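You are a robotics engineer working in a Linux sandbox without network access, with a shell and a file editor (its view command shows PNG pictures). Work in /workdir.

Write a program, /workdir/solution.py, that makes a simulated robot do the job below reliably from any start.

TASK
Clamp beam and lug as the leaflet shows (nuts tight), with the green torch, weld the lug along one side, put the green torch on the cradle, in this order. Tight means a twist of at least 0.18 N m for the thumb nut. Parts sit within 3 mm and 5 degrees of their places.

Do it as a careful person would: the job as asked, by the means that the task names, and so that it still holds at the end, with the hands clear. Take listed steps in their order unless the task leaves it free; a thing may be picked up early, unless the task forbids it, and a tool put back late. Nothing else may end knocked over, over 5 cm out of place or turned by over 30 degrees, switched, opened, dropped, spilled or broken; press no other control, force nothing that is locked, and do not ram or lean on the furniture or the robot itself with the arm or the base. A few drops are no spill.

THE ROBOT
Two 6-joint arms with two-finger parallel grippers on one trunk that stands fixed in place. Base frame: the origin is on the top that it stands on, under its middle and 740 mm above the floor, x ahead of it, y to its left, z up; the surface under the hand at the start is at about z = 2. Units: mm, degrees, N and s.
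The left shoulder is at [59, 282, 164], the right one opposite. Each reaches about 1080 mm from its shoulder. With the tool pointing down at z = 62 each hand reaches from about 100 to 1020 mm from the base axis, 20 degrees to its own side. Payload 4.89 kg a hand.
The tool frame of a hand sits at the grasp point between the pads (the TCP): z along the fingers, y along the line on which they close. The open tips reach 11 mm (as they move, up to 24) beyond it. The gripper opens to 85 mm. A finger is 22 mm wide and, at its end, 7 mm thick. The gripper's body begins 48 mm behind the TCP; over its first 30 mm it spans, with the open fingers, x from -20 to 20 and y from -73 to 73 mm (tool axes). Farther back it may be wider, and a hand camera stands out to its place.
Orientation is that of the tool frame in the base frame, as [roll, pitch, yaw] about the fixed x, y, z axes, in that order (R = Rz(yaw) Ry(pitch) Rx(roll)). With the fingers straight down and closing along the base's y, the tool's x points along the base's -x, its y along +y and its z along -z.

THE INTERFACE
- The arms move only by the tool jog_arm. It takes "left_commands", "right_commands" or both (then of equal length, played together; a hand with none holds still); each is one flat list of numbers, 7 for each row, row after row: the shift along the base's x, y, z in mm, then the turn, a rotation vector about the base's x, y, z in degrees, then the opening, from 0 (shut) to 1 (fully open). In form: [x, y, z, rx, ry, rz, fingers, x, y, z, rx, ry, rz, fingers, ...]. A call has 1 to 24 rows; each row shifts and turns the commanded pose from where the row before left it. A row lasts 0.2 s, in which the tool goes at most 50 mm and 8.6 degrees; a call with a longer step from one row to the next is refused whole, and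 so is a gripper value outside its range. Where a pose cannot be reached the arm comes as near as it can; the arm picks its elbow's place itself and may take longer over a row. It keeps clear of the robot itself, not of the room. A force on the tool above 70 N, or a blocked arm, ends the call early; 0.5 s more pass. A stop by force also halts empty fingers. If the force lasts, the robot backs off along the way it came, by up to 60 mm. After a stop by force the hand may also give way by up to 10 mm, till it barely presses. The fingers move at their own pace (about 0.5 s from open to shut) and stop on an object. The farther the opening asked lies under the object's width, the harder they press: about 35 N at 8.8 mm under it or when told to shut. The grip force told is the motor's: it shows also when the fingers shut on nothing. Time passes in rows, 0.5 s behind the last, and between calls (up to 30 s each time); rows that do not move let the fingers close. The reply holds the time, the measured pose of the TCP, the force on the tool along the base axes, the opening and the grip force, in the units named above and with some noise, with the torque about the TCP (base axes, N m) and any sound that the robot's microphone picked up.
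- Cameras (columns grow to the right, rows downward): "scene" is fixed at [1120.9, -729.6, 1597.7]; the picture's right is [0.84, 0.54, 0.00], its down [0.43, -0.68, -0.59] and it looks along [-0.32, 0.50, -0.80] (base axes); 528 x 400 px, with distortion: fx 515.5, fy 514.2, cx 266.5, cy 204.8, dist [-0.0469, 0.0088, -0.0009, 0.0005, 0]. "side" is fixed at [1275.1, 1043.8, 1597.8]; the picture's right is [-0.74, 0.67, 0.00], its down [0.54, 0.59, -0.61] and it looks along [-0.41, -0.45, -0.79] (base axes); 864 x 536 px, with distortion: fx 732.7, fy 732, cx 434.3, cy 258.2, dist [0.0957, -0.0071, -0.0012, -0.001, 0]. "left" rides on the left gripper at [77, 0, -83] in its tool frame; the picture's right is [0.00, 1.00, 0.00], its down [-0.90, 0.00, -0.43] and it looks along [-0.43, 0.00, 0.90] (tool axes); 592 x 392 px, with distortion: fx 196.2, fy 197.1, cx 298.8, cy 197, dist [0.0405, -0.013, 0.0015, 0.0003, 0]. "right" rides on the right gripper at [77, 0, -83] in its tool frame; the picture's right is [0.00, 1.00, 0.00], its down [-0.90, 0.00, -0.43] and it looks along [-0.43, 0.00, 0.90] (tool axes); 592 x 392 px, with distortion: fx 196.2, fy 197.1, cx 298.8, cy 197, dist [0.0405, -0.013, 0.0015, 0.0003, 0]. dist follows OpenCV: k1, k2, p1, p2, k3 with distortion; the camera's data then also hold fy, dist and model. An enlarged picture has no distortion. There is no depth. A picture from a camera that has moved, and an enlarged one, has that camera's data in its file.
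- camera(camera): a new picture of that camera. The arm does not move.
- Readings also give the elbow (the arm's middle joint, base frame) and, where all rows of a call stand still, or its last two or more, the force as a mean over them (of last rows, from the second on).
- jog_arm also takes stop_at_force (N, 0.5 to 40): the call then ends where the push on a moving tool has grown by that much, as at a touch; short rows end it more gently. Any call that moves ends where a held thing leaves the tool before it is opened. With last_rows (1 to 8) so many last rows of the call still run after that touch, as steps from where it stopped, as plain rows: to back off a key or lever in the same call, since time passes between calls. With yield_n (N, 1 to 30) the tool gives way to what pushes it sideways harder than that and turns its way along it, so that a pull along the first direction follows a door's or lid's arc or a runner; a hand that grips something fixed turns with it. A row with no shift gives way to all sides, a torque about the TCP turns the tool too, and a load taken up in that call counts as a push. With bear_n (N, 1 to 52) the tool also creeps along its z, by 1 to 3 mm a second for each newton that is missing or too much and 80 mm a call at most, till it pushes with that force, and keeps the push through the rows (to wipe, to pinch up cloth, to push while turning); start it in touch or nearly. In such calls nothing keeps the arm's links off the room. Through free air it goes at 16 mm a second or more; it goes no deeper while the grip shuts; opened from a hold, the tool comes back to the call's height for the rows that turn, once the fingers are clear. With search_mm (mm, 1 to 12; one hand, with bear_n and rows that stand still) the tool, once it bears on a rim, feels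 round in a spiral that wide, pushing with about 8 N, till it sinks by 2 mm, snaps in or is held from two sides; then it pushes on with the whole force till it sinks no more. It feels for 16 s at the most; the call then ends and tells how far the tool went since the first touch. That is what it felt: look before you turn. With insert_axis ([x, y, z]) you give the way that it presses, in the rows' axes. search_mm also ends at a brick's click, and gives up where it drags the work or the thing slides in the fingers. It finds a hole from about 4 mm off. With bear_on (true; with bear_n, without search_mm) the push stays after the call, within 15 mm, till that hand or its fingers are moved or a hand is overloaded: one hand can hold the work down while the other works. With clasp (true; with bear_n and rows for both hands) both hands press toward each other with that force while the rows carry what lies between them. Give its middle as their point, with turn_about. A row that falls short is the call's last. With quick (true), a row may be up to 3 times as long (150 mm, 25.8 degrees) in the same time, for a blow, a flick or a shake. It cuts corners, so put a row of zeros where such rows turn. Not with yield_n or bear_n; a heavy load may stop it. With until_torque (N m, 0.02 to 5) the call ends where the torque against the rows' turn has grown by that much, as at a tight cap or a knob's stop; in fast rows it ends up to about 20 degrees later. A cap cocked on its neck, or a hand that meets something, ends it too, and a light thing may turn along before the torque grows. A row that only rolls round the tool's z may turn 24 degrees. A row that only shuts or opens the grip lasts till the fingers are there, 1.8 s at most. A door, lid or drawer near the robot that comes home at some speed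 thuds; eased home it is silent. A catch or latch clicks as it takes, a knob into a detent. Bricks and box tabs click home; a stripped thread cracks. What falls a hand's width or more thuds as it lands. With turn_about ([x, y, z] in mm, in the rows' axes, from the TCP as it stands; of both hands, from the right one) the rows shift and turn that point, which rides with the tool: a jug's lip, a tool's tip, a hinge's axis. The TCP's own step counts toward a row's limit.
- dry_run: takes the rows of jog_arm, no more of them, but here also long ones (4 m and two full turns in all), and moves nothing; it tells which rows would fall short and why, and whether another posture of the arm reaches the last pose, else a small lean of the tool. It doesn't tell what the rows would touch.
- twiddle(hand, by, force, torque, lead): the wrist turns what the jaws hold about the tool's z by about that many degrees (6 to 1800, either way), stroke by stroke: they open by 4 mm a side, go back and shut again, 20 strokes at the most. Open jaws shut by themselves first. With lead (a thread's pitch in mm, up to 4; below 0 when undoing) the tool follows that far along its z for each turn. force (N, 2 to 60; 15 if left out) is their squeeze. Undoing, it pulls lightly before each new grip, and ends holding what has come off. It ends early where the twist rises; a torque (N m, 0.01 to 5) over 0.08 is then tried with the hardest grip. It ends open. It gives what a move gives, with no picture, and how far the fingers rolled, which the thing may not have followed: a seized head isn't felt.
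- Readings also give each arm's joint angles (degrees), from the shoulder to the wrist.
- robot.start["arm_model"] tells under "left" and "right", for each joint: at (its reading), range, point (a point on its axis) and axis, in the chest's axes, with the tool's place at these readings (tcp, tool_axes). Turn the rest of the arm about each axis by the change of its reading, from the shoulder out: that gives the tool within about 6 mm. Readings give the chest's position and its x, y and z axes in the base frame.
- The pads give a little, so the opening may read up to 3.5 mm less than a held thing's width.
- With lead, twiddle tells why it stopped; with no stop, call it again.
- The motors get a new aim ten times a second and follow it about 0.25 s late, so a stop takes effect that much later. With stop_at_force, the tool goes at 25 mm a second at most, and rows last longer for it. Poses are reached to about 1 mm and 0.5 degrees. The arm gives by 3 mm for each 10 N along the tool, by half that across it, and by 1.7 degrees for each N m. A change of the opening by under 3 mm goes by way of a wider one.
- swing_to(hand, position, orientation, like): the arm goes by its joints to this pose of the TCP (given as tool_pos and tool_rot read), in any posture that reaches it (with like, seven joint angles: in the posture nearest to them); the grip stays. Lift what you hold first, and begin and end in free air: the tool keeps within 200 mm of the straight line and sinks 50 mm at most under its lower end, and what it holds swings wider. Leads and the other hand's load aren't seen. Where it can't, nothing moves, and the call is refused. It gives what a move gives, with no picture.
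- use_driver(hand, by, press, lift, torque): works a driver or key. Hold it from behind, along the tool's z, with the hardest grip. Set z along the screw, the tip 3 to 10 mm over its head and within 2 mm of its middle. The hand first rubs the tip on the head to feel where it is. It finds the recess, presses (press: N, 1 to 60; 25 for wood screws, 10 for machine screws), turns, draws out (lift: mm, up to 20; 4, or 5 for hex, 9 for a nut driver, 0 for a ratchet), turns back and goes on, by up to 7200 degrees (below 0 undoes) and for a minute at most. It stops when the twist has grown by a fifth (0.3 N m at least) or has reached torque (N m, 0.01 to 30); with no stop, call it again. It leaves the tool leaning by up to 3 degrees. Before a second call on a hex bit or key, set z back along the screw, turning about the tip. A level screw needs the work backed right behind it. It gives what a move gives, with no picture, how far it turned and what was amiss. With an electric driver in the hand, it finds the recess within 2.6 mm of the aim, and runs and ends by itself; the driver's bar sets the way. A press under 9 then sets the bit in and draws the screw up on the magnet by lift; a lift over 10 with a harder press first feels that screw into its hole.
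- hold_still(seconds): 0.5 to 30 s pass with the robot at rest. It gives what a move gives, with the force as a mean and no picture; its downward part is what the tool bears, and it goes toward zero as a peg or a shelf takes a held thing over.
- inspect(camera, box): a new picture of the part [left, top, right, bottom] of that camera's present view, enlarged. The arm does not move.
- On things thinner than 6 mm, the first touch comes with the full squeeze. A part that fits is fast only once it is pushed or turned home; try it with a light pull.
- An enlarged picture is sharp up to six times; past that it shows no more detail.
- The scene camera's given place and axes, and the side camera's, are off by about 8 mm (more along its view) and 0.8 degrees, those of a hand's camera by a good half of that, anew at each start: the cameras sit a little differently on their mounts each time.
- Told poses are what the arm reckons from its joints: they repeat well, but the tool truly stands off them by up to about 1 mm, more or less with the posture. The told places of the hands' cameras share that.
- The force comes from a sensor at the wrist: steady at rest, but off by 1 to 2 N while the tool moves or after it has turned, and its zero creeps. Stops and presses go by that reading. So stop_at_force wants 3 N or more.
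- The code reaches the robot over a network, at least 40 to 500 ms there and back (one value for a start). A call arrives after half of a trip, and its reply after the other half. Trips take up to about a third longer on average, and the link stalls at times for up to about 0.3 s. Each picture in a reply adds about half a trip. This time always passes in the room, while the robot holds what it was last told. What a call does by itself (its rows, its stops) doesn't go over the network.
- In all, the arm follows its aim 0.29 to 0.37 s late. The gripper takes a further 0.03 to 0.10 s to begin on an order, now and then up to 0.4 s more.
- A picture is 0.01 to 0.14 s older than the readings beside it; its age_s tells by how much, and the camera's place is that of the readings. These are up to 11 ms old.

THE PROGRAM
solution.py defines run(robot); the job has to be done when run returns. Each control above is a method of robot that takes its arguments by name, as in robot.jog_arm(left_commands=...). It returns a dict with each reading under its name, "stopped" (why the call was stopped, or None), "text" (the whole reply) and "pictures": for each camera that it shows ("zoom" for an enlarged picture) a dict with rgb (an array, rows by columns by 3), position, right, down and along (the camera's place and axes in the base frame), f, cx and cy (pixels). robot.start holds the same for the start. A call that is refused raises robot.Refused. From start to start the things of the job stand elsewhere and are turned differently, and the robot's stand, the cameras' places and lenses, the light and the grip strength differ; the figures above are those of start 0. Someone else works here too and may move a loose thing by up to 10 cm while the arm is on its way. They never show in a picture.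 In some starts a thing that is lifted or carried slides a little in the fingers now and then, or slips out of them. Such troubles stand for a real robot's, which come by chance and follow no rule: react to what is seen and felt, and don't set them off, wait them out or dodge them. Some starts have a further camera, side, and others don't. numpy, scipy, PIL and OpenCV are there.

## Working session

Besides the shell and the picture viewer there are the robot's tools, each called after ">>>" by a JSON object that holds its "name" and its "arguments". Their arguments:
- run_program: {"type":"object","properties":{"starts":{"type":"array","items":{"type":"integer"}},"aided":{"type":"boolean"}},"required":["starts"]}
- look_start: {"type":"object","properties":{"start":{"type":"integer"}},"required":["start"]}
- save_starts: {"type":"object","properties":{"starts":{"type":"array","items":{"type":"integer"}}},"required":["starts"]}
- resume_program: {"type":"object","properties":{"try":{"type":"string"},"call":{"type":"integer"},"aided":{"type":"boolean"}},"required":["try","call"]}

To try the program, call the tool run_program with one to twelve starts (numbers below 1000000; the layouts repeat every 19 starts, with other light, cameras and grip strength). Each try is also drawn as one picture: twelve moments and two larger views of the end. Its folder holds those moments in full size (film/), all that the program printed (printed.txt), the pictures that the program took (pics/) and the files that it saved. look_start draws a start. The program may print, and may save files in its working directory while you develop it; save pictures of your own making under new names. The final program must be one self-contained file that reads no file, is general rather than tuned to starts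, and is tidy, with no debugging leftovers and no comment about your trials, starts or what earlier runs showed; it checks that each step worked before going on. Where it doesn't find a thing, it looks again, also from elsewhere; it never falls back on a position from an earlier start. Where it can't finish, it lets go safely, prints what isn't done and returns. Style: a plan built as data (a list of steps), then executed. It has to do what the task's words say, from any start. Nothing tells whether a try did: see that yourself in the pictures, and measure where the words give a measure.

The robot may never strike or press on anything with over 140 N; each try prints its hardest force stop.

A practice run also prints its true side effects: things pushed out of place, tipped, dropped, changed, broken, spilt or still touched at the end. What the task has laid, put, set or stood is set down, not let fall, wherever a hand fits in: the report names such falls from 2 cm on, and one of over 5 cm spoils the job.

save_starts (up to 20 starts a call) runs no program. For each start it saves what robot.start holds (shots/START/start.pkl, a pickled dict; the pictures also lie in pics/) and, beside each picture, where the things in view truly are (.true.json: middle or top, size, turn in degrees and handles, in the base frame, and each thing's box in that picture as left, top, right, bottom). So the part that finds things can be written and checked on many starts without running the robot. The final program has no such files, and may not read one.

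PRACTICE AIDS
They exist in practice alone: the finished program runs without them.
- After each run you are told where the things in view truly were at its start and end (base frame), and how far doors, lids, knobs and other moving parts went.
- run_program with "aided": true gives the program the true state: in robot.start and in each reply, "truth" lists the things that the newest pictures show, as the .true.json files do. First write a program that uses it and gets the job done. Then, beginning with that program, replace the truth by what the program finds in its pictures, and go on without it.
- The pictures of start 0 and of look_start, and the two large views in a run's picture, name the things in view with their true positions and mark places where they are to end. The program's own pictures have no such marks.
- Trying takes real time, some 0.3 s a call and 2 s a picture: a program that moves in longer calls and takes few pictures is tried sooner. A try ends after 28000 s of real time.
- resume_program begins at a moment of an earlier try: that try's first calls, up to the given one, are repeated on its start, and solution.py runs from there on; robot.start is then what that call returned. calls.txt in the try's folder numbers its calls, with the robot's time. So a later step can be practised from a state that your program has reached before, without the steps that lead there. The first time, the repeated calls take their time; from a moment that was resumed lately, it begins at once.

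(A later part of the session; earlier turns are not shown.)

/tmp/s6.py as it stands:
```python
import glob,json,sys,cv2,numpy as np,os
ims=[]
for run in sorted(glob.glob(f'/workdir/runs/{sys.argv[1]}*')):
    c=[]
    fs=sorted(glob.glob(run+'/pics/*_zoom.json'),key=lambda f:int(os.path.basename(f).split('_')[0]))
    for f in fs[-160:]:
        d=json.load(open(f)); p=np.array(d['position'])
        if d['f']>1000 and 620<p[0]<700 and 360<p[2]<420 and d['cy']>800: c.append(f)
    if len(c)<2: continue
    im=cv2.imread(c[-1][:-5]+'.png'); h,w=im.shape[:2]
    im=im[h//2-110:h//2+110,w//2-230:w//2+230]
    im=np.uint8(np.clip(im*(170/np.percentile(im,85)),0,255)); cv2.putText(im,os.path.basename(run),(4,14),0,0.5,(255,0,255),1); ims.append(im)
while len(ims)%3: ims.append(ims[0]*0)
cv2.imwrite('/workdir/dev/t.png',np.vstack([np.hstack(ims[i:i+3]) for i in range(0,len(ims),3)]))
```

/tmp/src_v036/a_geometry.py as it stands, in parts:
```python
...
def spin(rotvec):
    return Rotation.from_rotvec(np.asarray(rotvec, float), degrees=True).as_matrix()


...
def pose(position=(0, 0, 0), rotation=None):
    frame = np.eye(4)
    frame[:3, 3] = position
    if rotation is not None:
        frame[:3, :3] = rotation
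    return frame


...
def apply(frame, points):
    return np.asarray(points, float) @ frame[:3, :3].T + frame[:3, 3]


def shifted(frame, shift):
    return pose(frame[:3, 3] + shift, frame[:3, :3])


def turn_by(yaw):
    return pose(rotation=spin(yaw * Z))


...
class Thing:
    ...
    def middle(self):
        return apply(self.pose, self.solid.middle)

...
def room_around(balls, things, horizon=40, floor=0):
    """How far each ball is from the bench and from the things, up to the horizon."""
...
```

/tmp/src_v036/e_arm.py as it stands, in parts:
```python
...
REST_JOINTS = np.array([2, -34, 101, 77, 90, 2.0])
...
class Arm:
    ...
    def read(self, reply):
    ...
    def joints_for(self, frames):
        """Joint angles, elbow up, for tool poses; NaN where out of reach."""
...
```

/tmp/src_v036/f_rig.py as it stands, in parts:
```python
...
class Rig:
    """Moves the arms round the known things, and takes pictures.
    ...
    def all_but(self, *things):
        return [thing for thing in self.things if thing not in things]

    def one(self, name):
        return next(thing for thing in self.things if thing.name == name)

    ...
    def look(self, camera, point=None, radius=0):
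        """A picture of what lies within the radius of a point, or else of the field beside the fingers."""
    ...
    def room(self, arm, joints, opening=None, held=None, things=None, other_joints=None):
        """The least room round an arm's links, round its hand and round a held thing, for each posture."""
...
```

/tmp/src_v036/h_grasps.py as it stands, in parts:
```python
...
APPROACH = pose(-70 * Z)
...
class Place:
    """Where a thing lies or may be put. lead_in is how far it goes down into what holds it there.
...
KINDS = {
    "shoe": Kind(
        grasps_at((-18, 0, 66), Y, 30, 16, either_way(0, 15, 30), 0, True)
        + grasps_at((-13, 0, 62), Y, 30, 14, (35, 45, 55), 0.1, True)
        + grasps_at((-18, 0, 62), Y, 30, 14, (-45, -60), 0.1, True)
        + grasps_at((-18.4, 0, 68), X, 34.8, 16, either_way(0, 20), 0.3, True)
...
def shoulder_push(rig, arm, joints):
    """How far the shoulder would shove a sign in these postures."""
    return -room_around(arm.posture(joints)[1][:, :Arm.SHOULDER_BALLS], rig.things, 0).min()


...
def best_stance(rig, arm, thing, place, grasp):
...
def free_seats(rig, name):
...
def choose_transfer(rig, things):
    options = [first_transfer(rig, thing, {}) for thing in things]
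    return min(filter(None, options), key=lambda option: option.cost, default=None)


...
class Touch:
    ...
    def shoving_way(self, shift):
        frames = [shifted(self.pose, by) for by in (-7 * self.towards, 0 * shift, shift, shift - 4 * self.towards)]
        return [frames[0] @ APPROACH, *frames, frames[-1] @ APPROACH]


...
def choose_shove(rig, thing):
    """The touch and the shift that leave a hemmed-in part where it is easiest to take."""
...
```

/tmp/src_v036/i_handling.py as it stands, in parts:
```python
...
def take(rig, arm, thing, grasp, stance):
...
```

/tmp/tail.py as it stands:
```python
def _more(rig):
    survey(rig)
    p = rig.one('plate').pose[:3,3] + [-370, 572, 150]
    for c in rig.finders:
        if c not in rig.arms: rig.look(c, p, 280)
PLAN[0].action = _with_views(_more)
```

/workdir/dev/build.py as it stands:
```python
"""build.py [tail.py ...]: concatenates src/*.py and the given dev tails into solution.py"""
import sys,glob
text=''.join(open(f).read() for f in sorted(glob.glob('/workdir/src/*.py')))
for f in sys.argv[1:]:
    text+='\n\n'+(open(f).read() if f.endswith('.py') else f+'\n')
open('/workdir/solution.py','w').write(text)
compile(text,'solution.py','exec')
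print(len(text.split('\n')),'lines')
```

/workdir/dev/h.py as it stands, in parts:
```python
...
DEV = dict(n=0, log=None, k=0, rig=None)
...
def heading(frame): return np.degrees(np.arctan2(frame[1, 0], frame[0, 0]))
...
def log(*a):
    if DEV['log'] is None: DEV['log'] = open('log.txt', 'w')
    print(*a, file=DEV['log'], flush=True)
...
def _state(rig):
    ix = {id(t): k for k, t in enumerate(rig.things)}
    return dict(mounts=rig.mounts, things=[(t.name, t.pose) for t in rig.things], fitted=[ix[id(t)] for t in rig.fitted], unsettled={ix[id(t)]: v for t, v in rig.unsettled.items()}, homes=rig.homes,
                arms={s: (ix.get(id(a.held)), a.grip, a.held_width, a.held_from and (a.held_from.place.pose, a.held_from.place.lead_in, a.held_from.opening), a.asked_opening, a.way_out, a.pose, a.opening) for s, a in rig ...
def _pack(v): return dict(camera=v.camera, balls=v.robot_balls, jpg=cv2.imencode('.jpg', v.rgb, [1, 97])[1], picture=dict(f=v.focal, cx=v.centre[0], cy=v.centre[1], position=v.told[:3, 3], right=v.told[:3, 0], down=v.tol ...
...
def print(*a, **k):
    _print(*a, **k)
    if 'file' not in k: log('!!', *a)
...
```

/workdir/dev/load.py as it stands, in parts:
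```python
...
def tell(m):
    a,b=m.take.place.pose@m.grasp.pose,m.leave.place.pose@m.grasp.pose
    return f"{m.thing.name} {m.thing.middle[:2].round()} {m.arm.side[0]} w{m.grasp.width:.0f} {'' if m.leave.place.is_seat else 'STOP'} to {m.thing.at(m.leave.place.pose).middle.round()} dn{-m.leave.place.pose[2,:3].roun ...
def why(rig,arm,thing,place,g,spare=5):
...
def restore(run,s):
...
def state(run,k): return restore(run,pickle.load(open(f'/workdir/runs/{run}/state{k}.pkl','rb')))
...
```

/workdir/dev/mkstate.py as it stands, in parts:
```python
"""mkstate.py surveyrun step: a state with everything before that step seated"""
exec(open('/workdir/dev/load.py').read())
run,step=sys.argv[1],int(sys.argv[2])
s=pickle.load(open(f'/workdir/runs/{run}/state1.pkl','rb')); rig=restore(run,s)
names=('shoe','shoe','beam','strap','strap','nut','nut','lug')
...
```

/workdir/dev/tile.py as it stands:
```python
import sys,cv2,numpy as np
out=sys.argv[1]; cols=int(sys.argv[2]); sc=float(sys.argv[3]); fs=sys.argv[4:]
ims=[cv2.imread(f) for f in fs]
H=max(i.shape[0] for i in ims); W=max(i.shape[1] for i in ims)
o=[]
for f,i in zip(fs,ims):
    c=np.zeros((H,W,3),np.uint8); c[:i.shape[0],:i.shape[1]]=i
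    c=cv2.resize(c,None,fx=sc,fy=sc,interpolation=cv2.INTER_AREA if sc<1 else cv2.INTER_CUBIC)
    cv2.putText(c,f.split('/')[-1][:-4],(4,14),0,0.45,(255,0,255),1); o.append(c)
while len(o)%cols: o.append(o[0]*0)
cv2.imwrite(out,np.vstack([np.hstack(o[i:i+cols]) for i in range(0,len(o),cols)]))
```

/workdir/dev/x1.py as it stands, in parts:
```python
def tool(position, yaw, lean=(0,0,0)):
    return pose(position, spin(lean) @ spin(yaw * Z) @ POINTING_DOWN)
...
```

```bash
cd /workdir; python /tmp/s6.py 036 && cp dev/t.png dev/t1.png; sed -n '440,608p' runs/036_start169/calls.txt | awk '{printf "%s %s %s|", $1,$2,substr($4,1,3)}'; echo; ls runs/036_start169/film; ls runs/036_start169/pics | grep png | tail -130 | tr '\n' ' ' | sed 's/_zoom.png//g'
```

```text
440 587.6 ins|441 587.8 ins|442 589.6 jog|443 590.7 hol|444 595.5 jog|445 596.9 jog|446 599.9 jog|447 601.0 hol|448 601.1 ins|449 601.3 ins|450 608.5 jog|451 609.6 hol|452 609.8 ins|453 609.9 ins|454 610.2 ins|455 612.5 jog|456 613.6 hol|457 613.7 ins|458 613.9 ins|459 614.2 ins|460 615.9 jog|461 617.0 hol|462 619.1 jog|463 684.1 twi|464 743.2 twi|465 744.4 jog|466 747.0 jog|467 748.1 hol|468 748.2 ins|469 748.4 ins|470 748.6 ins|471 748.8 ins|472 753.5 jog|473 753.6 ins|474 753.8 ins|475 754.0 ins|476 754.2 ins|477 754.4 ins|478 754.6 ins|479 786.2 jog|480 789.8 jog|481 790.9 hol|482 795.7 jog|483 797.1 jog|484 798.5 jog|485 799.9 jog|486 801.2 jog|487 802.6 jog|488 804.0 jog|489 805.4 jog|490 806.8 jog|491 808.2 jog|492 810.8 jog|493 816.0 jog|494 816.1 ins|495 816.3 ins|496 816.5 ins|497 816.7 ins|498 816.9 ins|499 817.1 ins|500 818.2 ins|501 818.4 ins|502 818.6 ins|503 818.9 ins|504 835.9 jog|505 839.5 jog|506 843.7 jog|507 847.8 jog|508 851.4 jog|509 851.5 ins|510 851.6 ins|511 851.8 ins|512 852.0 ins|513 852.1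 ins|514 852.4 ins|515 862.4 jog|516 866.0 jog|517 870.2 jog|518 873.8 jog|519 877.4 jog|520 877.5 ins|521 877.7 ins|522 877.9 ins|523 878.0 ins|524 878.3 ins|525 878.5 ins|526 890.2 jog|527 893.8 jog|528 898.0 jog|529 901.7 jog|530 905.2 jog|531 905.4 ins|532 905.5 ins|533 905.7 ins|534 905.9 ins|535 906.0 ins|536 906.2 ins|537 917.8 jog|538 921.4 jog|539 925.5 jog|540 929.2 jog|541 932.8 jog|542 932.9 ins|543 933.1 ins|544 933.2 ins|545 933.4 ins|546 933.6 ins|547 933.8 ins|548 944.5 jog|549 948.2 jog|550 952.4 jog|551 956.0 jog|552 959.6 jog|553 959.7 ins|554 959.9 ins|555 960.0 ins|556 960.2 ins|557 960.4 ins|558 960.6 ins|559 971.6 jog|560 975.3 jog|561 979.6 jog|562 983.2 jog|563 986.8 jog|564 986.9 ins|565 987.0 ins|566 987.2 ins|567 987.4 ins|568 987.6 ins|569 987.9 ins|570 998.6 jog|571 1002.2 jog|572 1006.5 jog|573 1010.1 jog|574 1013.7 jog|575 1013.8 ins|576 1013.9 ins|577 1014.2 ins|578 1014.3 ins|579 1014.5 ins|580 1014.7 ins|581 1024.6 jog|582 1028.2 jog|583 1032.3 jog|584 1036.0 jog|585 1039.5 jog|586 1039.7 ins|587 1039.8 ins|588 1040.0 ins|589 1040.2 ins|590 1040.3 ins|591 1040.5 ins|592 1042.0 jog|593 1044.7 jog|594 1045.8 hol|595 1049.6 jog|596 1053.3 jog|597 1054.4 hol|598 1056.4 jog|599 1057.5 hol|600 1062.9 jog|601 1066.3 jog|602 1068.8 jog|603 1069.0 ins|604 1069.1 ins|605 1069.3 ins|606 1069.5 ins|607 1069.6 ins|608 1069.8 ins|
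00_0s.png
01_39s.png
02_82s.png
03_127s.png
04_170s.png
05_237s.png
06_295s.png
07_414s.png
08_516s.png
09_786s.png
10_945s.png
11_1070s.png
400 401 404 405 406 407 410 411 412 413 421 422 423 424 425 426 427 428 429 430 434 435 436 444 445 446 449 450 451 452 455 456 457 458 465 466 467 468 471 472 473 474 475 476 480 481 482 483 490 491 495 496 497 500 501 502 513 514 515 516 518 519 520 521 522 523 540 541 542 543 544 545 546 547 548 549 556 557 558 559 560 561 567 568 569 570 571 572 579 580 581 582 583 584 590 591 592 593 594 595 602 603 604 605 606 607 613 614 615 616 617 618 625 626 627 628 629 630 636 637 638 639 640 641 654 655 656 657 658 659 
```

View /workdir/runs/036_start169/film.png

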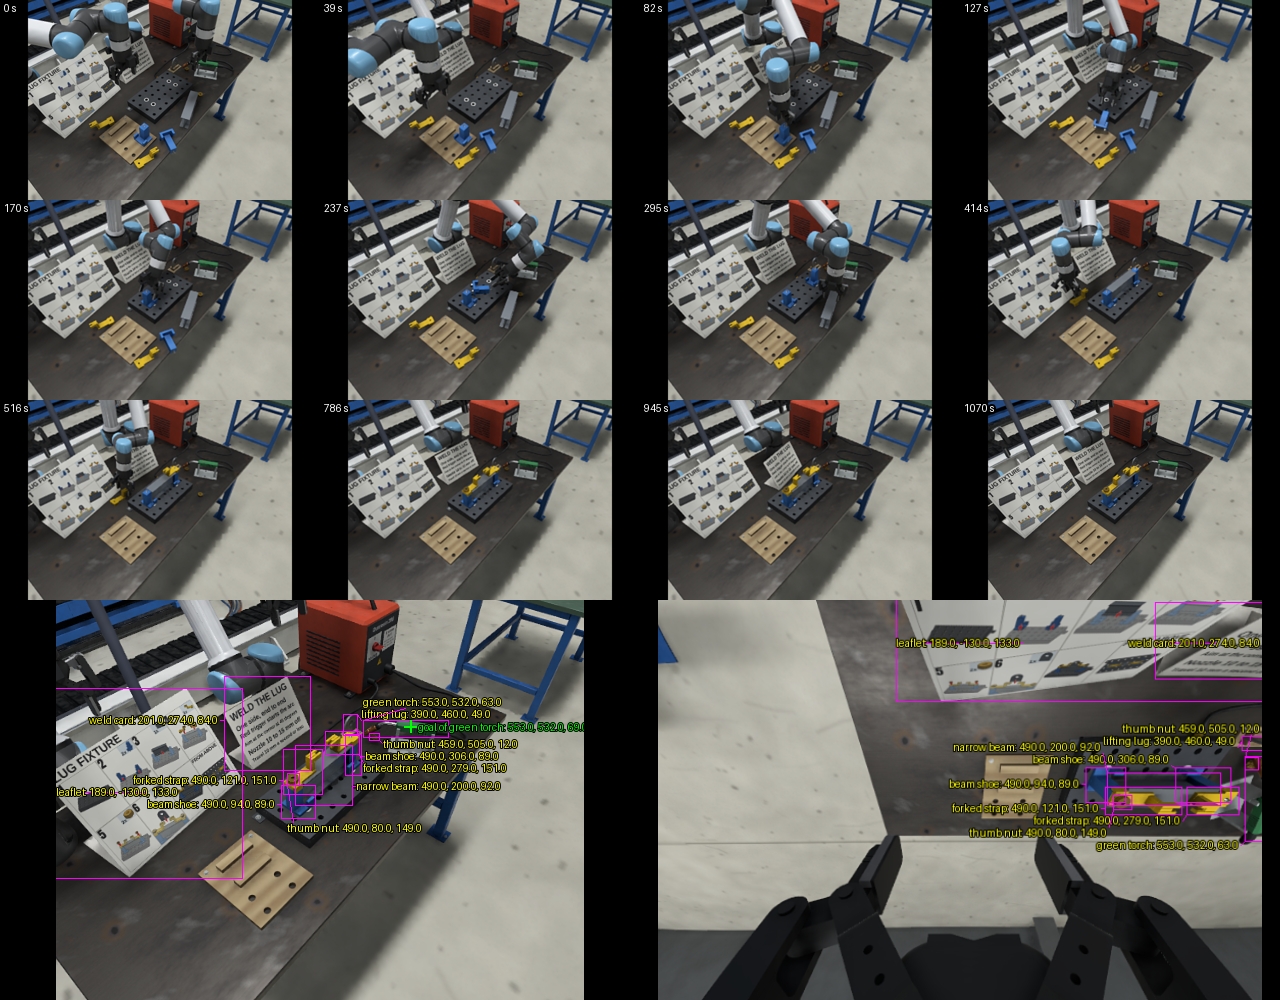

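View /workdir/dev/t1.png

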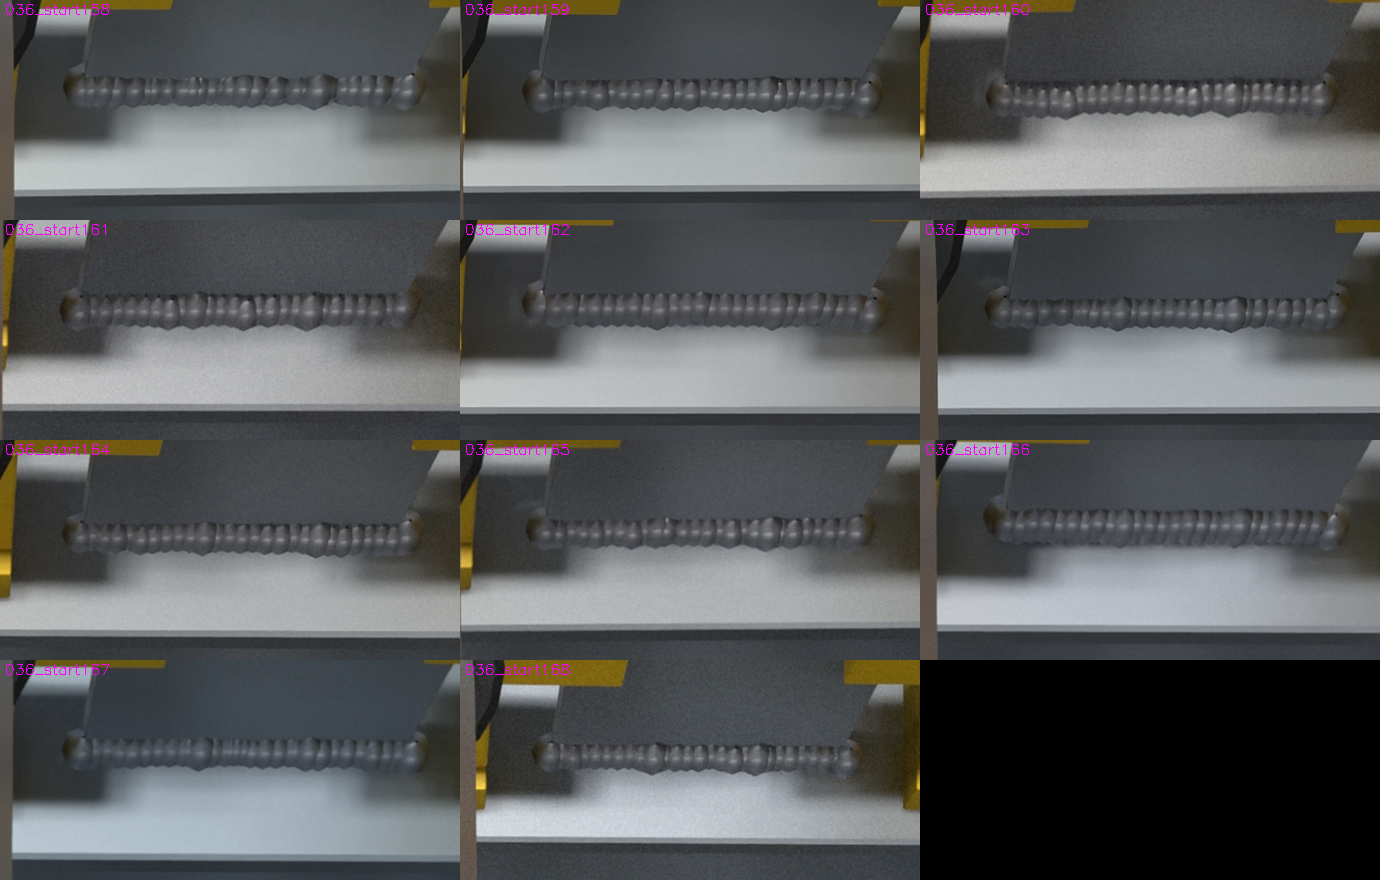

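```bash
cd /workdir && P=runs/036_start169/pics; python dev/tile.py dev/t.png 3 0.62 $P/{518,540,556,546,547,548,549,559,561}_zoom.png; ls runs/*start{131,112,93,74,55,36,17}/state7.pkl 2>/dev/null; grep -h "blocked" runs/*/printed.txt runs/*/log.txt | sed 's/.*blocked//' | cut -c1-50 | sort | uniq -c; grep -l blocked runs/*/printed.txt runs/*/log.txt
```

```text
runs/014_start55/state7.pkl
runs/018_start36/state7.pkl
runs/018_start74/state7.pkl
runs/020_start93/state7.pkl
runs/021_start112/state7.pkl
     23  (upper arm on something outside); the commanded p
runs/004_start15/printed.txt
runs/015_start36/printed.txt
runs/036_start169/printed.txt
runs/015_start36/log.txt
runs/015_start65/log.txt
runs/030_start145/log.txt
```

View /workdir/dev/t.png

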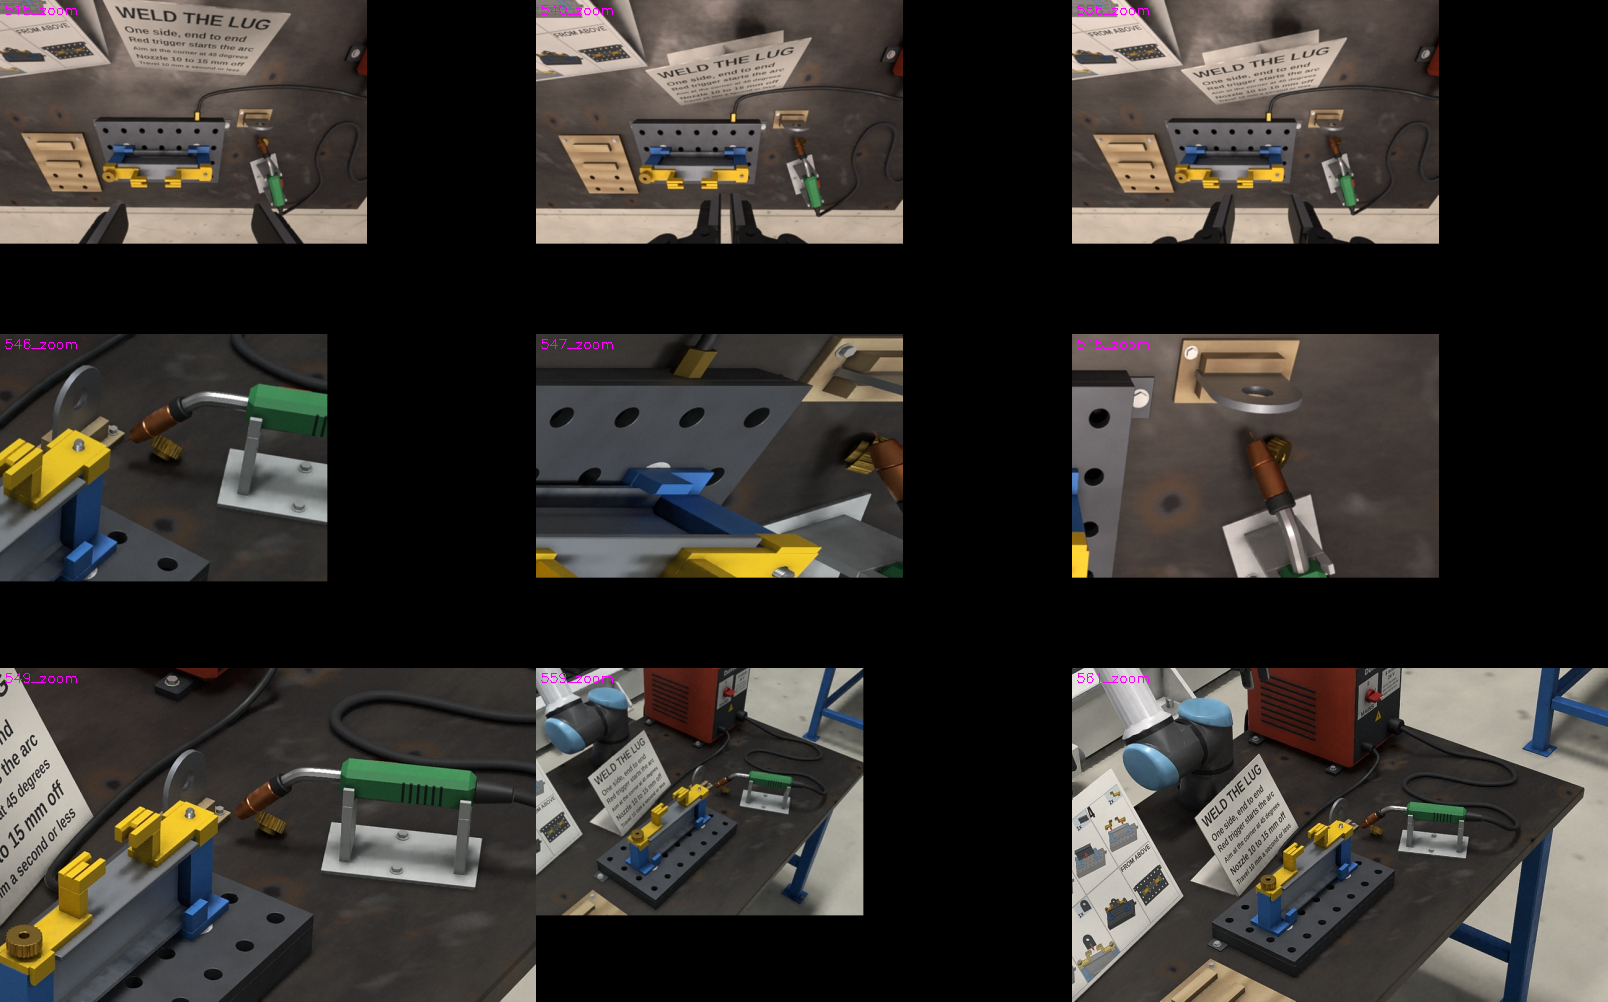

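```bash
cd /workdir && for r in 015_start36 015_start65 030_start145; do echo == $r; grep -B8 "blocked" runs/$r/log.txt | grep "PLAN\|blocked\|find card" | cut -c1-170 | head -8; done; cat > /tmp/g2.py <<'E'
exec(open('/workdir/dev/sim.py').read().split("if __name__")[0])
np.set_printoptions(precision=0,suppress=True,linewidth=200)
for run in ('026_start118','021_start112','026_start114'):
    rig=state(run,1); arm=rig.arms['left']; card=rig.one('card'); lead=rig.one('earth lead')
    print(run,'P',rig.one('plate').pose[:3,3],'card',card.pose[:3,3],'base',arm.base,'gap to lead',room_around(np.pad(apply(card.pose,card.solid.points)+3*Z,((0,0),(0,1))),[lead],200,-np.inf).min())
    for name in ('torch','lug'):
        t=rig.one(name); st=[(best_stance(rig,arm,t,Place(t.pose,20),g),g) for g in KINDS[name].grasps[:1 if name=='torch' else 14]]; s,g=min(st,key=lambda x:x[0].cost); tool=s.place.pose@g.pose
        q=arm.joints_for([tool,tool@APPROACH]); print(' ',name,q[:,0],shoulder_push(rig,arm,q))
    print('  push',{sw:round(shoulder_push(rig,arm,np.array([[sw,20,100,90,90,0]]))) for sw in range(0,-60,-5)})
import os
for run in sorted(glob.glob('/workdir/runs/0[123]*/first.pkl')):
    run=run.split('/')[-2]; best=None
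    for f in sorted(glob.glob(f'/workdir/runs/{run}/state*.pkl')):
        s=pickle.load(open(f,'rb')); c=[p for n,p in s['things'] if n=='card']
        if c and 'card' in s['homes']:
            d=c[0][:3,3]-s['homes']['card'][:3,3]
            if best is None or d[0]>best[0][0]: best=d,heading(c[0]),s['homes']['card'][1,3]
    if best and best[0][0]>50: print(run,*np.round(best[0][:2]),round(best[1]),round(best[2]),end=' | ')
E
python /tmp/g2.py
```

```text
== 015_start36
 PLAN nut [463. 500.   8.] left w29 STOP to [660.5 370.2   0. ] h9.9 t0.0 cost 12.3 (6.6 0.7) lean 25 25 65s
  478 647.8s take/travel l [459.3 543.3 109.5] e[5.4 5.7 14.6] F[-1.6 -2.1 2.5] T[0.4 -0.16 0.05] o46.7 g0.0 the left forearm leant on something, up to 24 N stops so far:
!! screw the first nut tight: the left arm did not arrive (stopped in row 14 (left hand): the arm was blocked (upper arm on something outside); the commanded pose is now 
 find card True 6 views [264.3 285.1   0. ] h5.8 t0.0 0.76/996 1s
 PLAN nut [463. 500.   8.] left w29 STOP to [660.5 370.2   0. ] h169.9 t0.0 cost 12.8 (7.2 0.7) lean 25 25 56s
  488 692.0s take/travel l [459.6 544.8 109.7] e[5.8 7.1 14.9] F[2.9 3.7 -0.6] T[-0.49 0.35 -0.18] o46.7 g0.2 the left forearm leant on something, up to 23 N stops so far
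!! screw the first nut tight: the left arm did not arrive (stopped in row 22 (left hand): the arm was blocked (upper arm on something outside); the commanded pose is now 
 find card True 6 views [270.3 282.3   0. ] h8.2 t0.0 0.74/969 0s
== 015_start65
 PLAN lug SHOVE [309. 797.   1.]
  856 1674.2s push/feel_to l [346.6 796.6 26.1] e[3.0 -0.4 -0.1] F[-0.6 0.4 0.2] T[-0.05 -0.1 0.05] o6.0 g0.1 the left forearm leant on something, up to 73 N hardest pres
== 030_start145
 PLAN lug SHOVE [444. 474.   7.]
  575 1398.1s push/feel_to l [448.2 489.1 30.6] e[3.6 -6.7 1.9] F[0.2 0.0 0.2] T[-0.02 0.01 -0.02] o5.9 g0.0 the left forearm leant on something, up to 73 N hardest press
026_start118 P [490. 149.  -0.] card [188. 229.   0.] base [ 60. 420. 164.] gap to lead 64.7671703973358
  torch [-23. -23.] 32.35948076021141
  lug [-10.  -7.] -0.0
  push {0: 0, -5: 0, -10: 0, -15: 10, -20: 23, -25: 36, -30: 48, -35: 58, -40: 55, -45: 51, -50: 45, -55: 49}
021_start112 P [490. 199.  -0.] card [189. 279.   0.] base [ 60. 420. 164.] gap to lead 64.17883512230026
  torch [-27. -27.] 40.96440874865962
  lug [-9. -3.] -0.0
  push {0: 0, -5: 0, -10: 0, -15: 9, -20: 22, -25: 35, -30: 47, -35: 57, -40: 56, -45: 52, -50: 44, -55: 49}
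026_start114 P [490. 250.  -0.] card [188. 331.   0.] base [ 60. 420. 164.] gap to lead 64.6434428703597
  torch [-31. -31.] 49.4742764351982
  lug [-10.  -1.] -0.0
  push {0: 0, -5: 0, -10: 0, -15: 10, -20: 23, -25: 36, -30: 48, -35: 58, -40: 55, -45: 51, -50: 44, -55: 49}
011_start6 51.0 8.0 10 331 | 012_start6 67.0 15.0 11 331 | 013_start41 69.0 17.0 11 330 | 013_start43 69.0 19.0 10 330 | 013_start45 62.0 3.0 0 282 | 013_start51 81.0 2.0 8 280 | 013_start52 51.0 10.0 9 331 | 014_start38 50.0 10.0 10 331 | 014_start48 79.0 27.0 9 331 | 014_start53 52.0 9.0 10 332 | 014_start56 50.0 7.0 11 331 | 015_start36 82.0 1.0 8 281 | 015_start62 70.0 18.0 8 331 | 015_start65 81.0 22.0 11 331 | 018_start36 83.0 4.0 9 281 | 018_start57 63.0 13.0 11 330 | 018_start58 69.0 21.0 10 330 | 018_start64 84.0 -3.0 9 281 | 018_start74 83.0 4.0 9 280 | 020_start81 70.0 20.0 10 330 | 020_start82 50.0 7.0 10 330 | 020_start84 51.0 6.0 10 330 | 020_start89 81.0 2.0 7 281 | 020_start90 51.0 10.0 9 331 | 020_start93 83.0 2.0 9 280 | 021_start109 51.0 13.0 10 332 | 021_start112 82.0 3.0 9 279 | 021_start86 80.0 31.0 10 331 | 021_start91 67.0 12.0 11 330 | 021_start92 51.0 11.0 10 332 | 021_start94 51.0 8.0 10 331 | 021_start98 52.0 9.0 10 330 | 022_start91 52.0 7.0 10 330 | 023_start91 52.0 7.0 10 330 | 024_start91 52.0 7.0 10 330 | 025_start91 52.0 7.0 10 330 | 026_start115 52.0 11.0 9 330 | 026_start119 70.0 17.0 9 332 | 026_start122 52.0 11.0 11 331 | 026_start123 50.0 9.0 10 332 | 026_start124 78.0 33.0 10 330 | 030_start138 69.0 18.0 10 331 | 030_start141 60.0 11.0 34 331 | 030_start143 78.0 33.0 10 331 | 030_start145 55.0 -11.0 -4 230 | 
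```

```bash
cd /workdir && grep -h "blocked" runs/015_start36/log.txt runs/030_start145/log.txt runs/015_start65/log.txt | cut -c100-600; grep -l "leant" runs/*/log.txt | tr '\n' ' '; for r in $(grep -l "leant" runs/*/log.txt); do echo $r; grep -m1 -B12 leant $r | grep "PLAN\|leant" | tail -2 | cut -c1-220; done | tail -40; cat > /tmp/g3.py <<'E'
exec(open('/workdir/dev/sim.py').read().split("if __name__")[0])
np.set_printoptions(precision=0,suppress=True,linewidth=200)
rig=state('021_start112',7); nut=[t for t in rig.all_but(*rig.fitted) if t.name=='nut'][0]; print(nut.middle)
tc,sh=choose_shove(rig,nut); q=tc.arm.joints_for(tc.shoving_way(sh)); print(tc.towards,sh,q[:,0],q[2],rig.room(tc.arm,q,6,None,rig.all_but(nut),REST_JOINTS)[0])
card=rig.one('card'); card.pose=shifted(card.pose,82*X)@turn_by(9)
for az in (150,120,90):
    R=spin(33*(spin(az*Z)@Y)); nut.pose=pose(np.array([459,505,12])-R@nut.solid.middle,R)
    m=choose_transfer(rig,[nut])
    if m:
        tool=m.take.place.pose@m.grasp.pose; q=m.arm.joints_for([tool,tool@APPROACH]); print(tell(m),q,why(rig,m.arm,nut,m.take.place.pose,m.grasp))
E
python /tmp/g3.py
```

```text
46.7 g0.0 the left forearm leant on something, up to 24 N stops so far: 1 stopped in row 14 (left hand): the arm was blocked (upper arm on something outside); the commanded pose is now the measured one
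as blocked (upper arm on something outside); the commanded pose is now the measured one)
o46.7 g0.2 the left forearm leant on something, up to 23 N stops so far: 2 stopped in row 22 (left hand): the arm was blocked (upper arm on something outside); the commanded pose is now the measured one
as blocked (upper arm on something outside); the commanded pose is now the measured one)
o46.7 g0.1 the left forearm leant on something, up to 26 N stops so far: 3 stopped in row 14 (left hand): the arm was blocked (upper arm on something outside); the commanded pose is now the measured one
as blocked (upper arm on something outside); the commanded pose is now the measured one)
o5.9 g0.0 the left forearm leant on something, up to 73 N hardest press of base, trunk or arm so far: 71 N stops so far: 1 stopped in row 16 (left hand): the arm was blocked (upper arm on something outside); the commanded pose is now the measured one
 o6.0 g0.1 the left forearm leant on something, up to 73 N hardest press of base, trunk or arm so far: 70 N stops so far: 1 stopped in row 6 (left hand): the arm was blocked (upper arm on something outside); the commanded pose is now the measured one
runs/013_start39/log.txt runs/014_start49/log.txt runs/015_start36/log.txt runs/015_start65/log.txt runs/021_start88/log.txt runs/030_start142/log.txt runs/030_start145/log.txt runs/013_start39/log.txt
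  419 800.0s lay_bead/travel r [626.3 284.4 259.9] e[-0.3 0.2 -0.4] F[0.2 0.7 0.7] T[-0.09 0.04 -0.01] o54.1 g0.1 the right upper arm leant on something, up to 4 N
runs/014_start49/log.txt
  605 1192.4s let_go/withdraw l [644.9 525.9 154.0] e[-0.1 0.2 -0.4] F[-0.2 -0.5 -0.4] T[0.03 0.03 -0.03] o48.8 g0.0 the left upper arm leant on something, up to 4 N
runs/015_start36/log.txt
 PLAN nut [463. 500.   8.] left w29 STOP to [660.5 370.2   0. ] h9.9 t0.0 cost 12.3 (6.6 0.7) lean 25 25 65s
  478 647.8s take/travel l [459.3 543.3 109.5] e[5.4 5.7 14.6] F[-1.6 -2.1 2.5] T[0.4 -0.16 0.05] o46.7 g0.0 the left forearm leant on something, up to 24 N stops so far: 1 stopped in row 14 (left hand): the arm was bloc
runs/015_start65/log.txt
 PLAN lug SHOVE [339. 791.   1.]
  778 1426.9s push/feel_to l [372.2 788.7 28.5] e[2.6 -0.8 0.2] F[-0.2 -0.5 -0.3] T[0.03 0.0 -0.05] o6.0 g0.1 the left forearm leant on something, up to 48 N hardest press of base, trunk or arm so far: 45 N
runs/021_start88/log.txt
 PLAN shoe [ 558. -398.   30.] left w68 STOP to [522.3 116.7  77.8] h-48.4 t90.0 cost 7.5 (0.3 0.1) lean 15 15 1s
  135 245.6s take/feel_to l [564.9 -365.5 57.3] e[2.1 0.5 2.8] F[-0.4 -0.1 0.0] T[0.02 -0.06 0.01] o85.1 g0.0 the left upper arm leant on something, up to 39 N hardest press of base, trunk or arm so far: 39 N
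runs/030_start142/log.txt
  168 350.8s tour/travel r [630.4 109.8 320.9] e[0.4 -0.2 0.9] F[2.9 -4.2 1.3] T[0.5 0.55 -0.11] o85.2 g0.0 the right upper arm leant on something, up to 5 N
runs/030_start145/log.txt
 PLAN lug SHOVE [442. 473.  10.]
  554 1331.8s push/feel_to r [389.7 468.2 37.1] e[0.3 1.3 3.0] F[-1.3 0.3 0.8] T[-0.08 -0.07 -0.03] o5.6 g0.0 the right upper arm leant on something, up to 17 N
[462. 498.   9.]
[-0. -0. -1.] [-9. 22. -0.] [-50. -47. -47. -50. -50. -52.] [-47.  30. 107.  80.  66. -75.] [40. 31. 30. 21. 22. 40.]
nut [459. 505.] l w29 STOP to [660. 369.   8.] dn[ 0. -0. -1.] cost 12.3 (5.6 1.7) lean 8 25 [[-37.   5. 138. 142.  82.  82.]
 [-39.  -5. 133. 127.  82.  81.]] l w29 lean 8 q[-37.   5. 138. 142.  82.  82.] [(2.3, 'torch', 0, 29), (4.1, 'lug', 0, 24)] [24.  2.]
```

```bash
cd /workdir && python dev/build.py dev/h.py "LAST=1"
```

```text
2325 lines
```

>>> {"name": "run_program", "arguments": {"starts": [169]}}

```text
start 169: the program ran to its end; ended at 55 s after 30 calls; force stops 0; side effects: none; picture: runs/037_start169/film.png
truly, at the start (base frame, mm): beam shoe middle [723.0, -21.0, 30.0], turned 178.0 degrees; forked strap middle [693.0, -148.0, 24.0], turned -104.0 degrees; beam shoe middle [610.0, -84.0, 61.0], turned 90.0 degrees; forked strap middle [389.0, -153.0, 24.0], turned 69.0 degrees; narrow beam middle [684.0, 197.0, 40.0], turned 110.0 degrees; lifting lug middle [390.0, 460.0, 49.0], turned 90.0 degrees; thumb nut middle [659.0, 354.0, 9.0], turned 34.0 degrees; thumb nut middle [462.0, 500.0, 9.0], turned 179.0 degrees; green torch middle [553.0, 532.0, 63.0], turned 115.0 degrees; cradle top [553.0, 532.0, 69.0], turned 115.0 degrees; green torch trigger middle [551.0, 552.0, 85.0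], slid to -0.0 (shut 0.0, open 5.0); leaflet middle [189.0, -130.0, 133.0], turned 96.0 degrees
truly, at the end (base frame, mm): beam shoe middle [723.0, -21.0, 30.0], turned 178.0 degrees; forked strap middle [693.0, -148.0, 24.0], turned -104.0 degrees; beam shoe middle [610.0, -84.0, 61.0], turned 90.0 degrees; forked strap middle [389.0, -153.0, 24.0], turned 69.0 degrees; narrow beam middle [684.0, 197.0, 40.0], turned 110.0 degrees; lifting lug middle [390.0, 460.0, 49.0], turned 90.0 degrees; thumb nut middle [659.0, 354.0, 9.0], turned 34.0 degrees; thumb nut middle [462.0, 500.0, 9.0], turned 179.0 degrees; green torch middle [553.0, 532.0, 63.0], turned 115.0 degrees; cradle top [553.0, 532.0, 69.0], turned 115.0 degrees; leaflet middle [189.0, -130.0, 133.0], turned 96.0 degrees; weld card middle [191.0, 280.0, 84.0], turned 90.0 degrees
truly, parts that move: green torch trigger slides from 0 (shut) to 5 (open) mm: -0 at the start, -0 to -0 on the way, -0 at the end; bench welder switch turns from 0 (shut) to 90 (open) degrees: 90 at the start, 90 to 90 on the way, 90 at the end
```

```bash
cd /workdir && cat > /tmp/mk.py <<'E'
exec(open('/workdir/dev/load.py').read())
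run='037_start169'
s=pickle.load(open(f'/workdir/runs/{run}/state1.pkl','rb')); rig=restore(run,s)
for name in ('shoe','shoe','beam','strap','strap','nut'):
    t=max((t for t in rig.all_but(*rig.fitted) if t.name==name),key=lambda t:t.middle[0]); t.pose=shifted(min(free_seats(rig,name),key=lambda p:p.pose[1,3]).pose,-7*Z*(name=='nut')); rig.fitted.append(t)
s['things']=[(t.name,t.pose) for t in rig.things]; s['fitted']=[rig.things.index(t) for t in rig.fitted]
t=next(t for t in rig.all_but(*rig.fitted) if t.name=='nut'); s['unsettled']={rig.things.index(t):t.middle[None]}; s['call']=493
pickle.dump(s,open(f'/workdir/runs/{run}/state7.pkl','wb'))
w=rig.one('welder'); print(w.pose[:3,3],heading(w.pose))
for r in ('021_start112','020_start93','018_start74','030_start145','026_start118','026_start114'):
    w=state(r,1).one('welder'); print(r,w.pose[:3,3].round(),heading(w.pose).round())
E
python /tmp/mk.py; cat > dev/x7.py <<'E'
_travel=Rig.travel
def _tr(self,arm,goal):
    log(' GOAL',goal)
    try: _travel(self,arm,goal)
    except Trouble:
        DEV['views']=[]
        for c in self.finders:
            if c not in self.arms: self.look(c,np.array([280,560,250]),330); self.look(c,np.array([260,650,300]),150)
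        log(' AT',arm.joints, self.robot.hold_still(seconds=0.5)['left_joint angles'])
        pickle.dump(dict(state=_state(self),views=[_pack(v) for v in DEV['views']]),open('b900.pkl','wb'))
        raise
Rig.travel=_tr
ATTEMPTS=1
E
python dev/build.py dev/h.py dev/x7.py "RESUME=('037_start169',7); LAST=8"
```

```text
[124.65 781.85   0.02] 0.26658785959736514
021_start112 [125. 777.  -0.] 0.0
020_start93 [125. 781.   0.] 0.0
018_start74 [125. 781.  -0.] 0.0
030_start145 [125. 731.  -0.] 0.0
026_start118 [124. 730.  -0.] 0.0
026_start114 [125. 832.  -0.] 0.0
2340 lines
```

>>> {"name": "resume_program", "arguments": {"try": "036_start169", "call": 493}}

```text
start 169: the program ran to its end; ended at 855 s after 22 calls; force stops 0; side effects: lw card was pushed out of place; lw card is still touched; picture: runs/038_start169/film.png
truly, at the start (base frame, mm): beam shoe middle [723.0, -21.0, 30.0], turned 178.0 degrees; forked strap middle [693.0, -148.0, 24.0], turned -104.0 degrees; beam shoe middle [610.0, -84.0, 61.0], turned 90.0 degrees; forked strap middle [389.0, -153.0, 24.0], turned 69.0 degrees; narrow beam middle [684.0, 197.0, 40.0], turned 110.0 degrees; lifting lug middle [390.0, 460.0, 49.0], turned 90.0 degrees; thumb nut middle [659.0, 354.0, 9.0], turned 34.0 degrees; thumb nut middle [462.0, 500.0, 9.0], turned 179.0 degrees; green torch middle [553.0, 532.0, 63.0], turned 115.0 degrees; cradle top [553.0, 532.0, 69.0], turned 115.0 degrees; green torch trigger middle [551.0, 552.0, 85.0], slid to -0.0 (shut 0.0, open 5.0); leaflet middle [189.0, -130.0, 133.0], turned 96.0 degrees
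truly, at the end (base frame, mm): beam shoe middle [490.0, 306.0, 89.0], turned 90.0 degrees; forked strap middle [490.0, 121.0, 151.0], turned -90.0 degrees; beam shoe middle [490.0, 94.0, 89.0], turned -91.0 degrees; forked strap middle [490.0, 279.0, 151.0], turned 90.0 degrees; narrow beam middle [490.0, 200.0, 92.0], turned 90.0 degrees; lifting lug middle [390.0, 460.0, 49.0], turned 90.0 degrees; thumb nut middle [490.0, 80.0, 149.0], turned 64.0 degrees; thumb nut middle [459.0, 505.0, 12.0], turned 175.0 degrees; green torch middle [553.0, 532.0, 63.0], turned 115.0 degrees; cradle top [553.0, 532.0, 69.0], turned 115.0 degrees; green torch trigger middle [551.0, 552.0, 85.0], slid to -0.0 (shut 0.0, open 5.0); green torch lead middle [533.0, 774.0, 17.0]; bench welder switch middle [296.0, 732.0, 188.0], turned to 90.0 degrees (shut 0.0, open 90.0); weld card middle [295.0, 285.0, 95.0], turned 99.0 degrees; leaflet middle [189.0, -130.0, 133.0], turned 96.0 degrees
truly, parts that move: green torch trigger slides from 0 (shut) to 5 (open) mm: -0 at the start, -0 to -0 on the way, -0 at the end; bench welder switch turns from 0 (shut) to 90 (open) degrees: 90 at the start, 90 to 90 on the way, 90 at the end
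screw the second nut tight: the fingers met something on their way to the nut
Not done: screw the second nut tight
```

```bash
cd /workdir; cp /tmp/solution_v031.py solution.py; cut -c1-400 runs/038_start169/log.txt | head -30
```

```text
STEP 7 screw the second nut tight (call 494, 1s)
 find card True 6 views [271.2 283.1   0. ] h9.2 t0.0 0.76/1119 1s
 find nut True 10 views [458.  500.4   6.4] h-14.6 t41.6 0.58/571 8s
 B1 leaflet 0.67/1216 beam 0.70/1163 shoe 0.71/939 shoe 0.79/1236 strap 0.73/1699 strap 0.70/1912 nut 0.77/454 lug 0.67/678 torch 0.63/1990 card 0.78/1119 nut 0.55/305
 PLAN nut [459. 506.  13.] left w29 STOP to [660.3 370.    0. ] h10.0 t0.0 cost 15.8 (9.1 1.6) lean 67 25 10s
  505 840.2s take/set_fingers l [319.2 276.8 448.6] e[0.0 0.0 0.0] F[-0.9 -0.3 0.6] T[0.07 -0.05 -0.02] o39.6 g0.0
 GOAL [-54.3   35.22  98.65  69.96  64.94  14.56]
  506 843.9s _tr/travel l [459.1 501.3 447.3] e[0.1 -0.1 0.0] F[-2.1 0.1 -0.5] T[0.01 -0.12 0.12] o39.6 g0.0
  507 847.5s _tr/travel l [473.1 586.9 54.6] e[2.3 0.5 1.2] F[-1.9 0.6 -1.1] T[-0.11 -0.05 0.16] o39.6 g0.0 the left forearm leant on something, up to 58 N hardest press of base, trunk or arm so far: 57 N
  508 848.3s measure/measure the left forearm leant on something, up to 71 N hardest press of base, trunk or arm so far: 71 N stops so far: 1 stopped (left hand): the arm was blocked (upper arm on something outside); the commanded pose is now the measured one
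 M2 nut True [457.6 499.1   5.8] h85.2 t41.6 moved [-0.37 -1.25 -0.58] [-0. -0.  0.] sc 0.59/81 ri 0.41/88 le 0.77/56 si 0.55/41
  513 851.3s take/move l [473.1 585.9 54.0] e[2.7 0.8 1.2] F[-2.1 0.4 -0.8] T[-0.04 -0.06 0.16] o39.6 g0.1 the left forearm leant on something, up to 20 N hardest press of base, trunk or arm so far: 71 N stops so far: 1
  514 852.4s take/feel_to the left forearm leant on something, up to 20 N hardest press of base, trunk or arm so far: 71 N stops so far: 1
  515 854.5s take/feel_to l [471.9 573.4 50.2] e[10.7 51.8 25.3] F[1.6 0.7 0.1] T[-0.05 0.09 -0.17] o39.6 g0.1 the left forearm leant on something, up to 68 N hardest press of base, trunk or arm so far: 71 N stops so far: 2 stopped in row 6 (left hand): the arm was blocked (upper arm on something outside); the commanded pose is now the measured one
!! screw the second nut tight: the fingers met something on their way to the nut
!! Not done: screw the second nut tight
END call 515 66s
```

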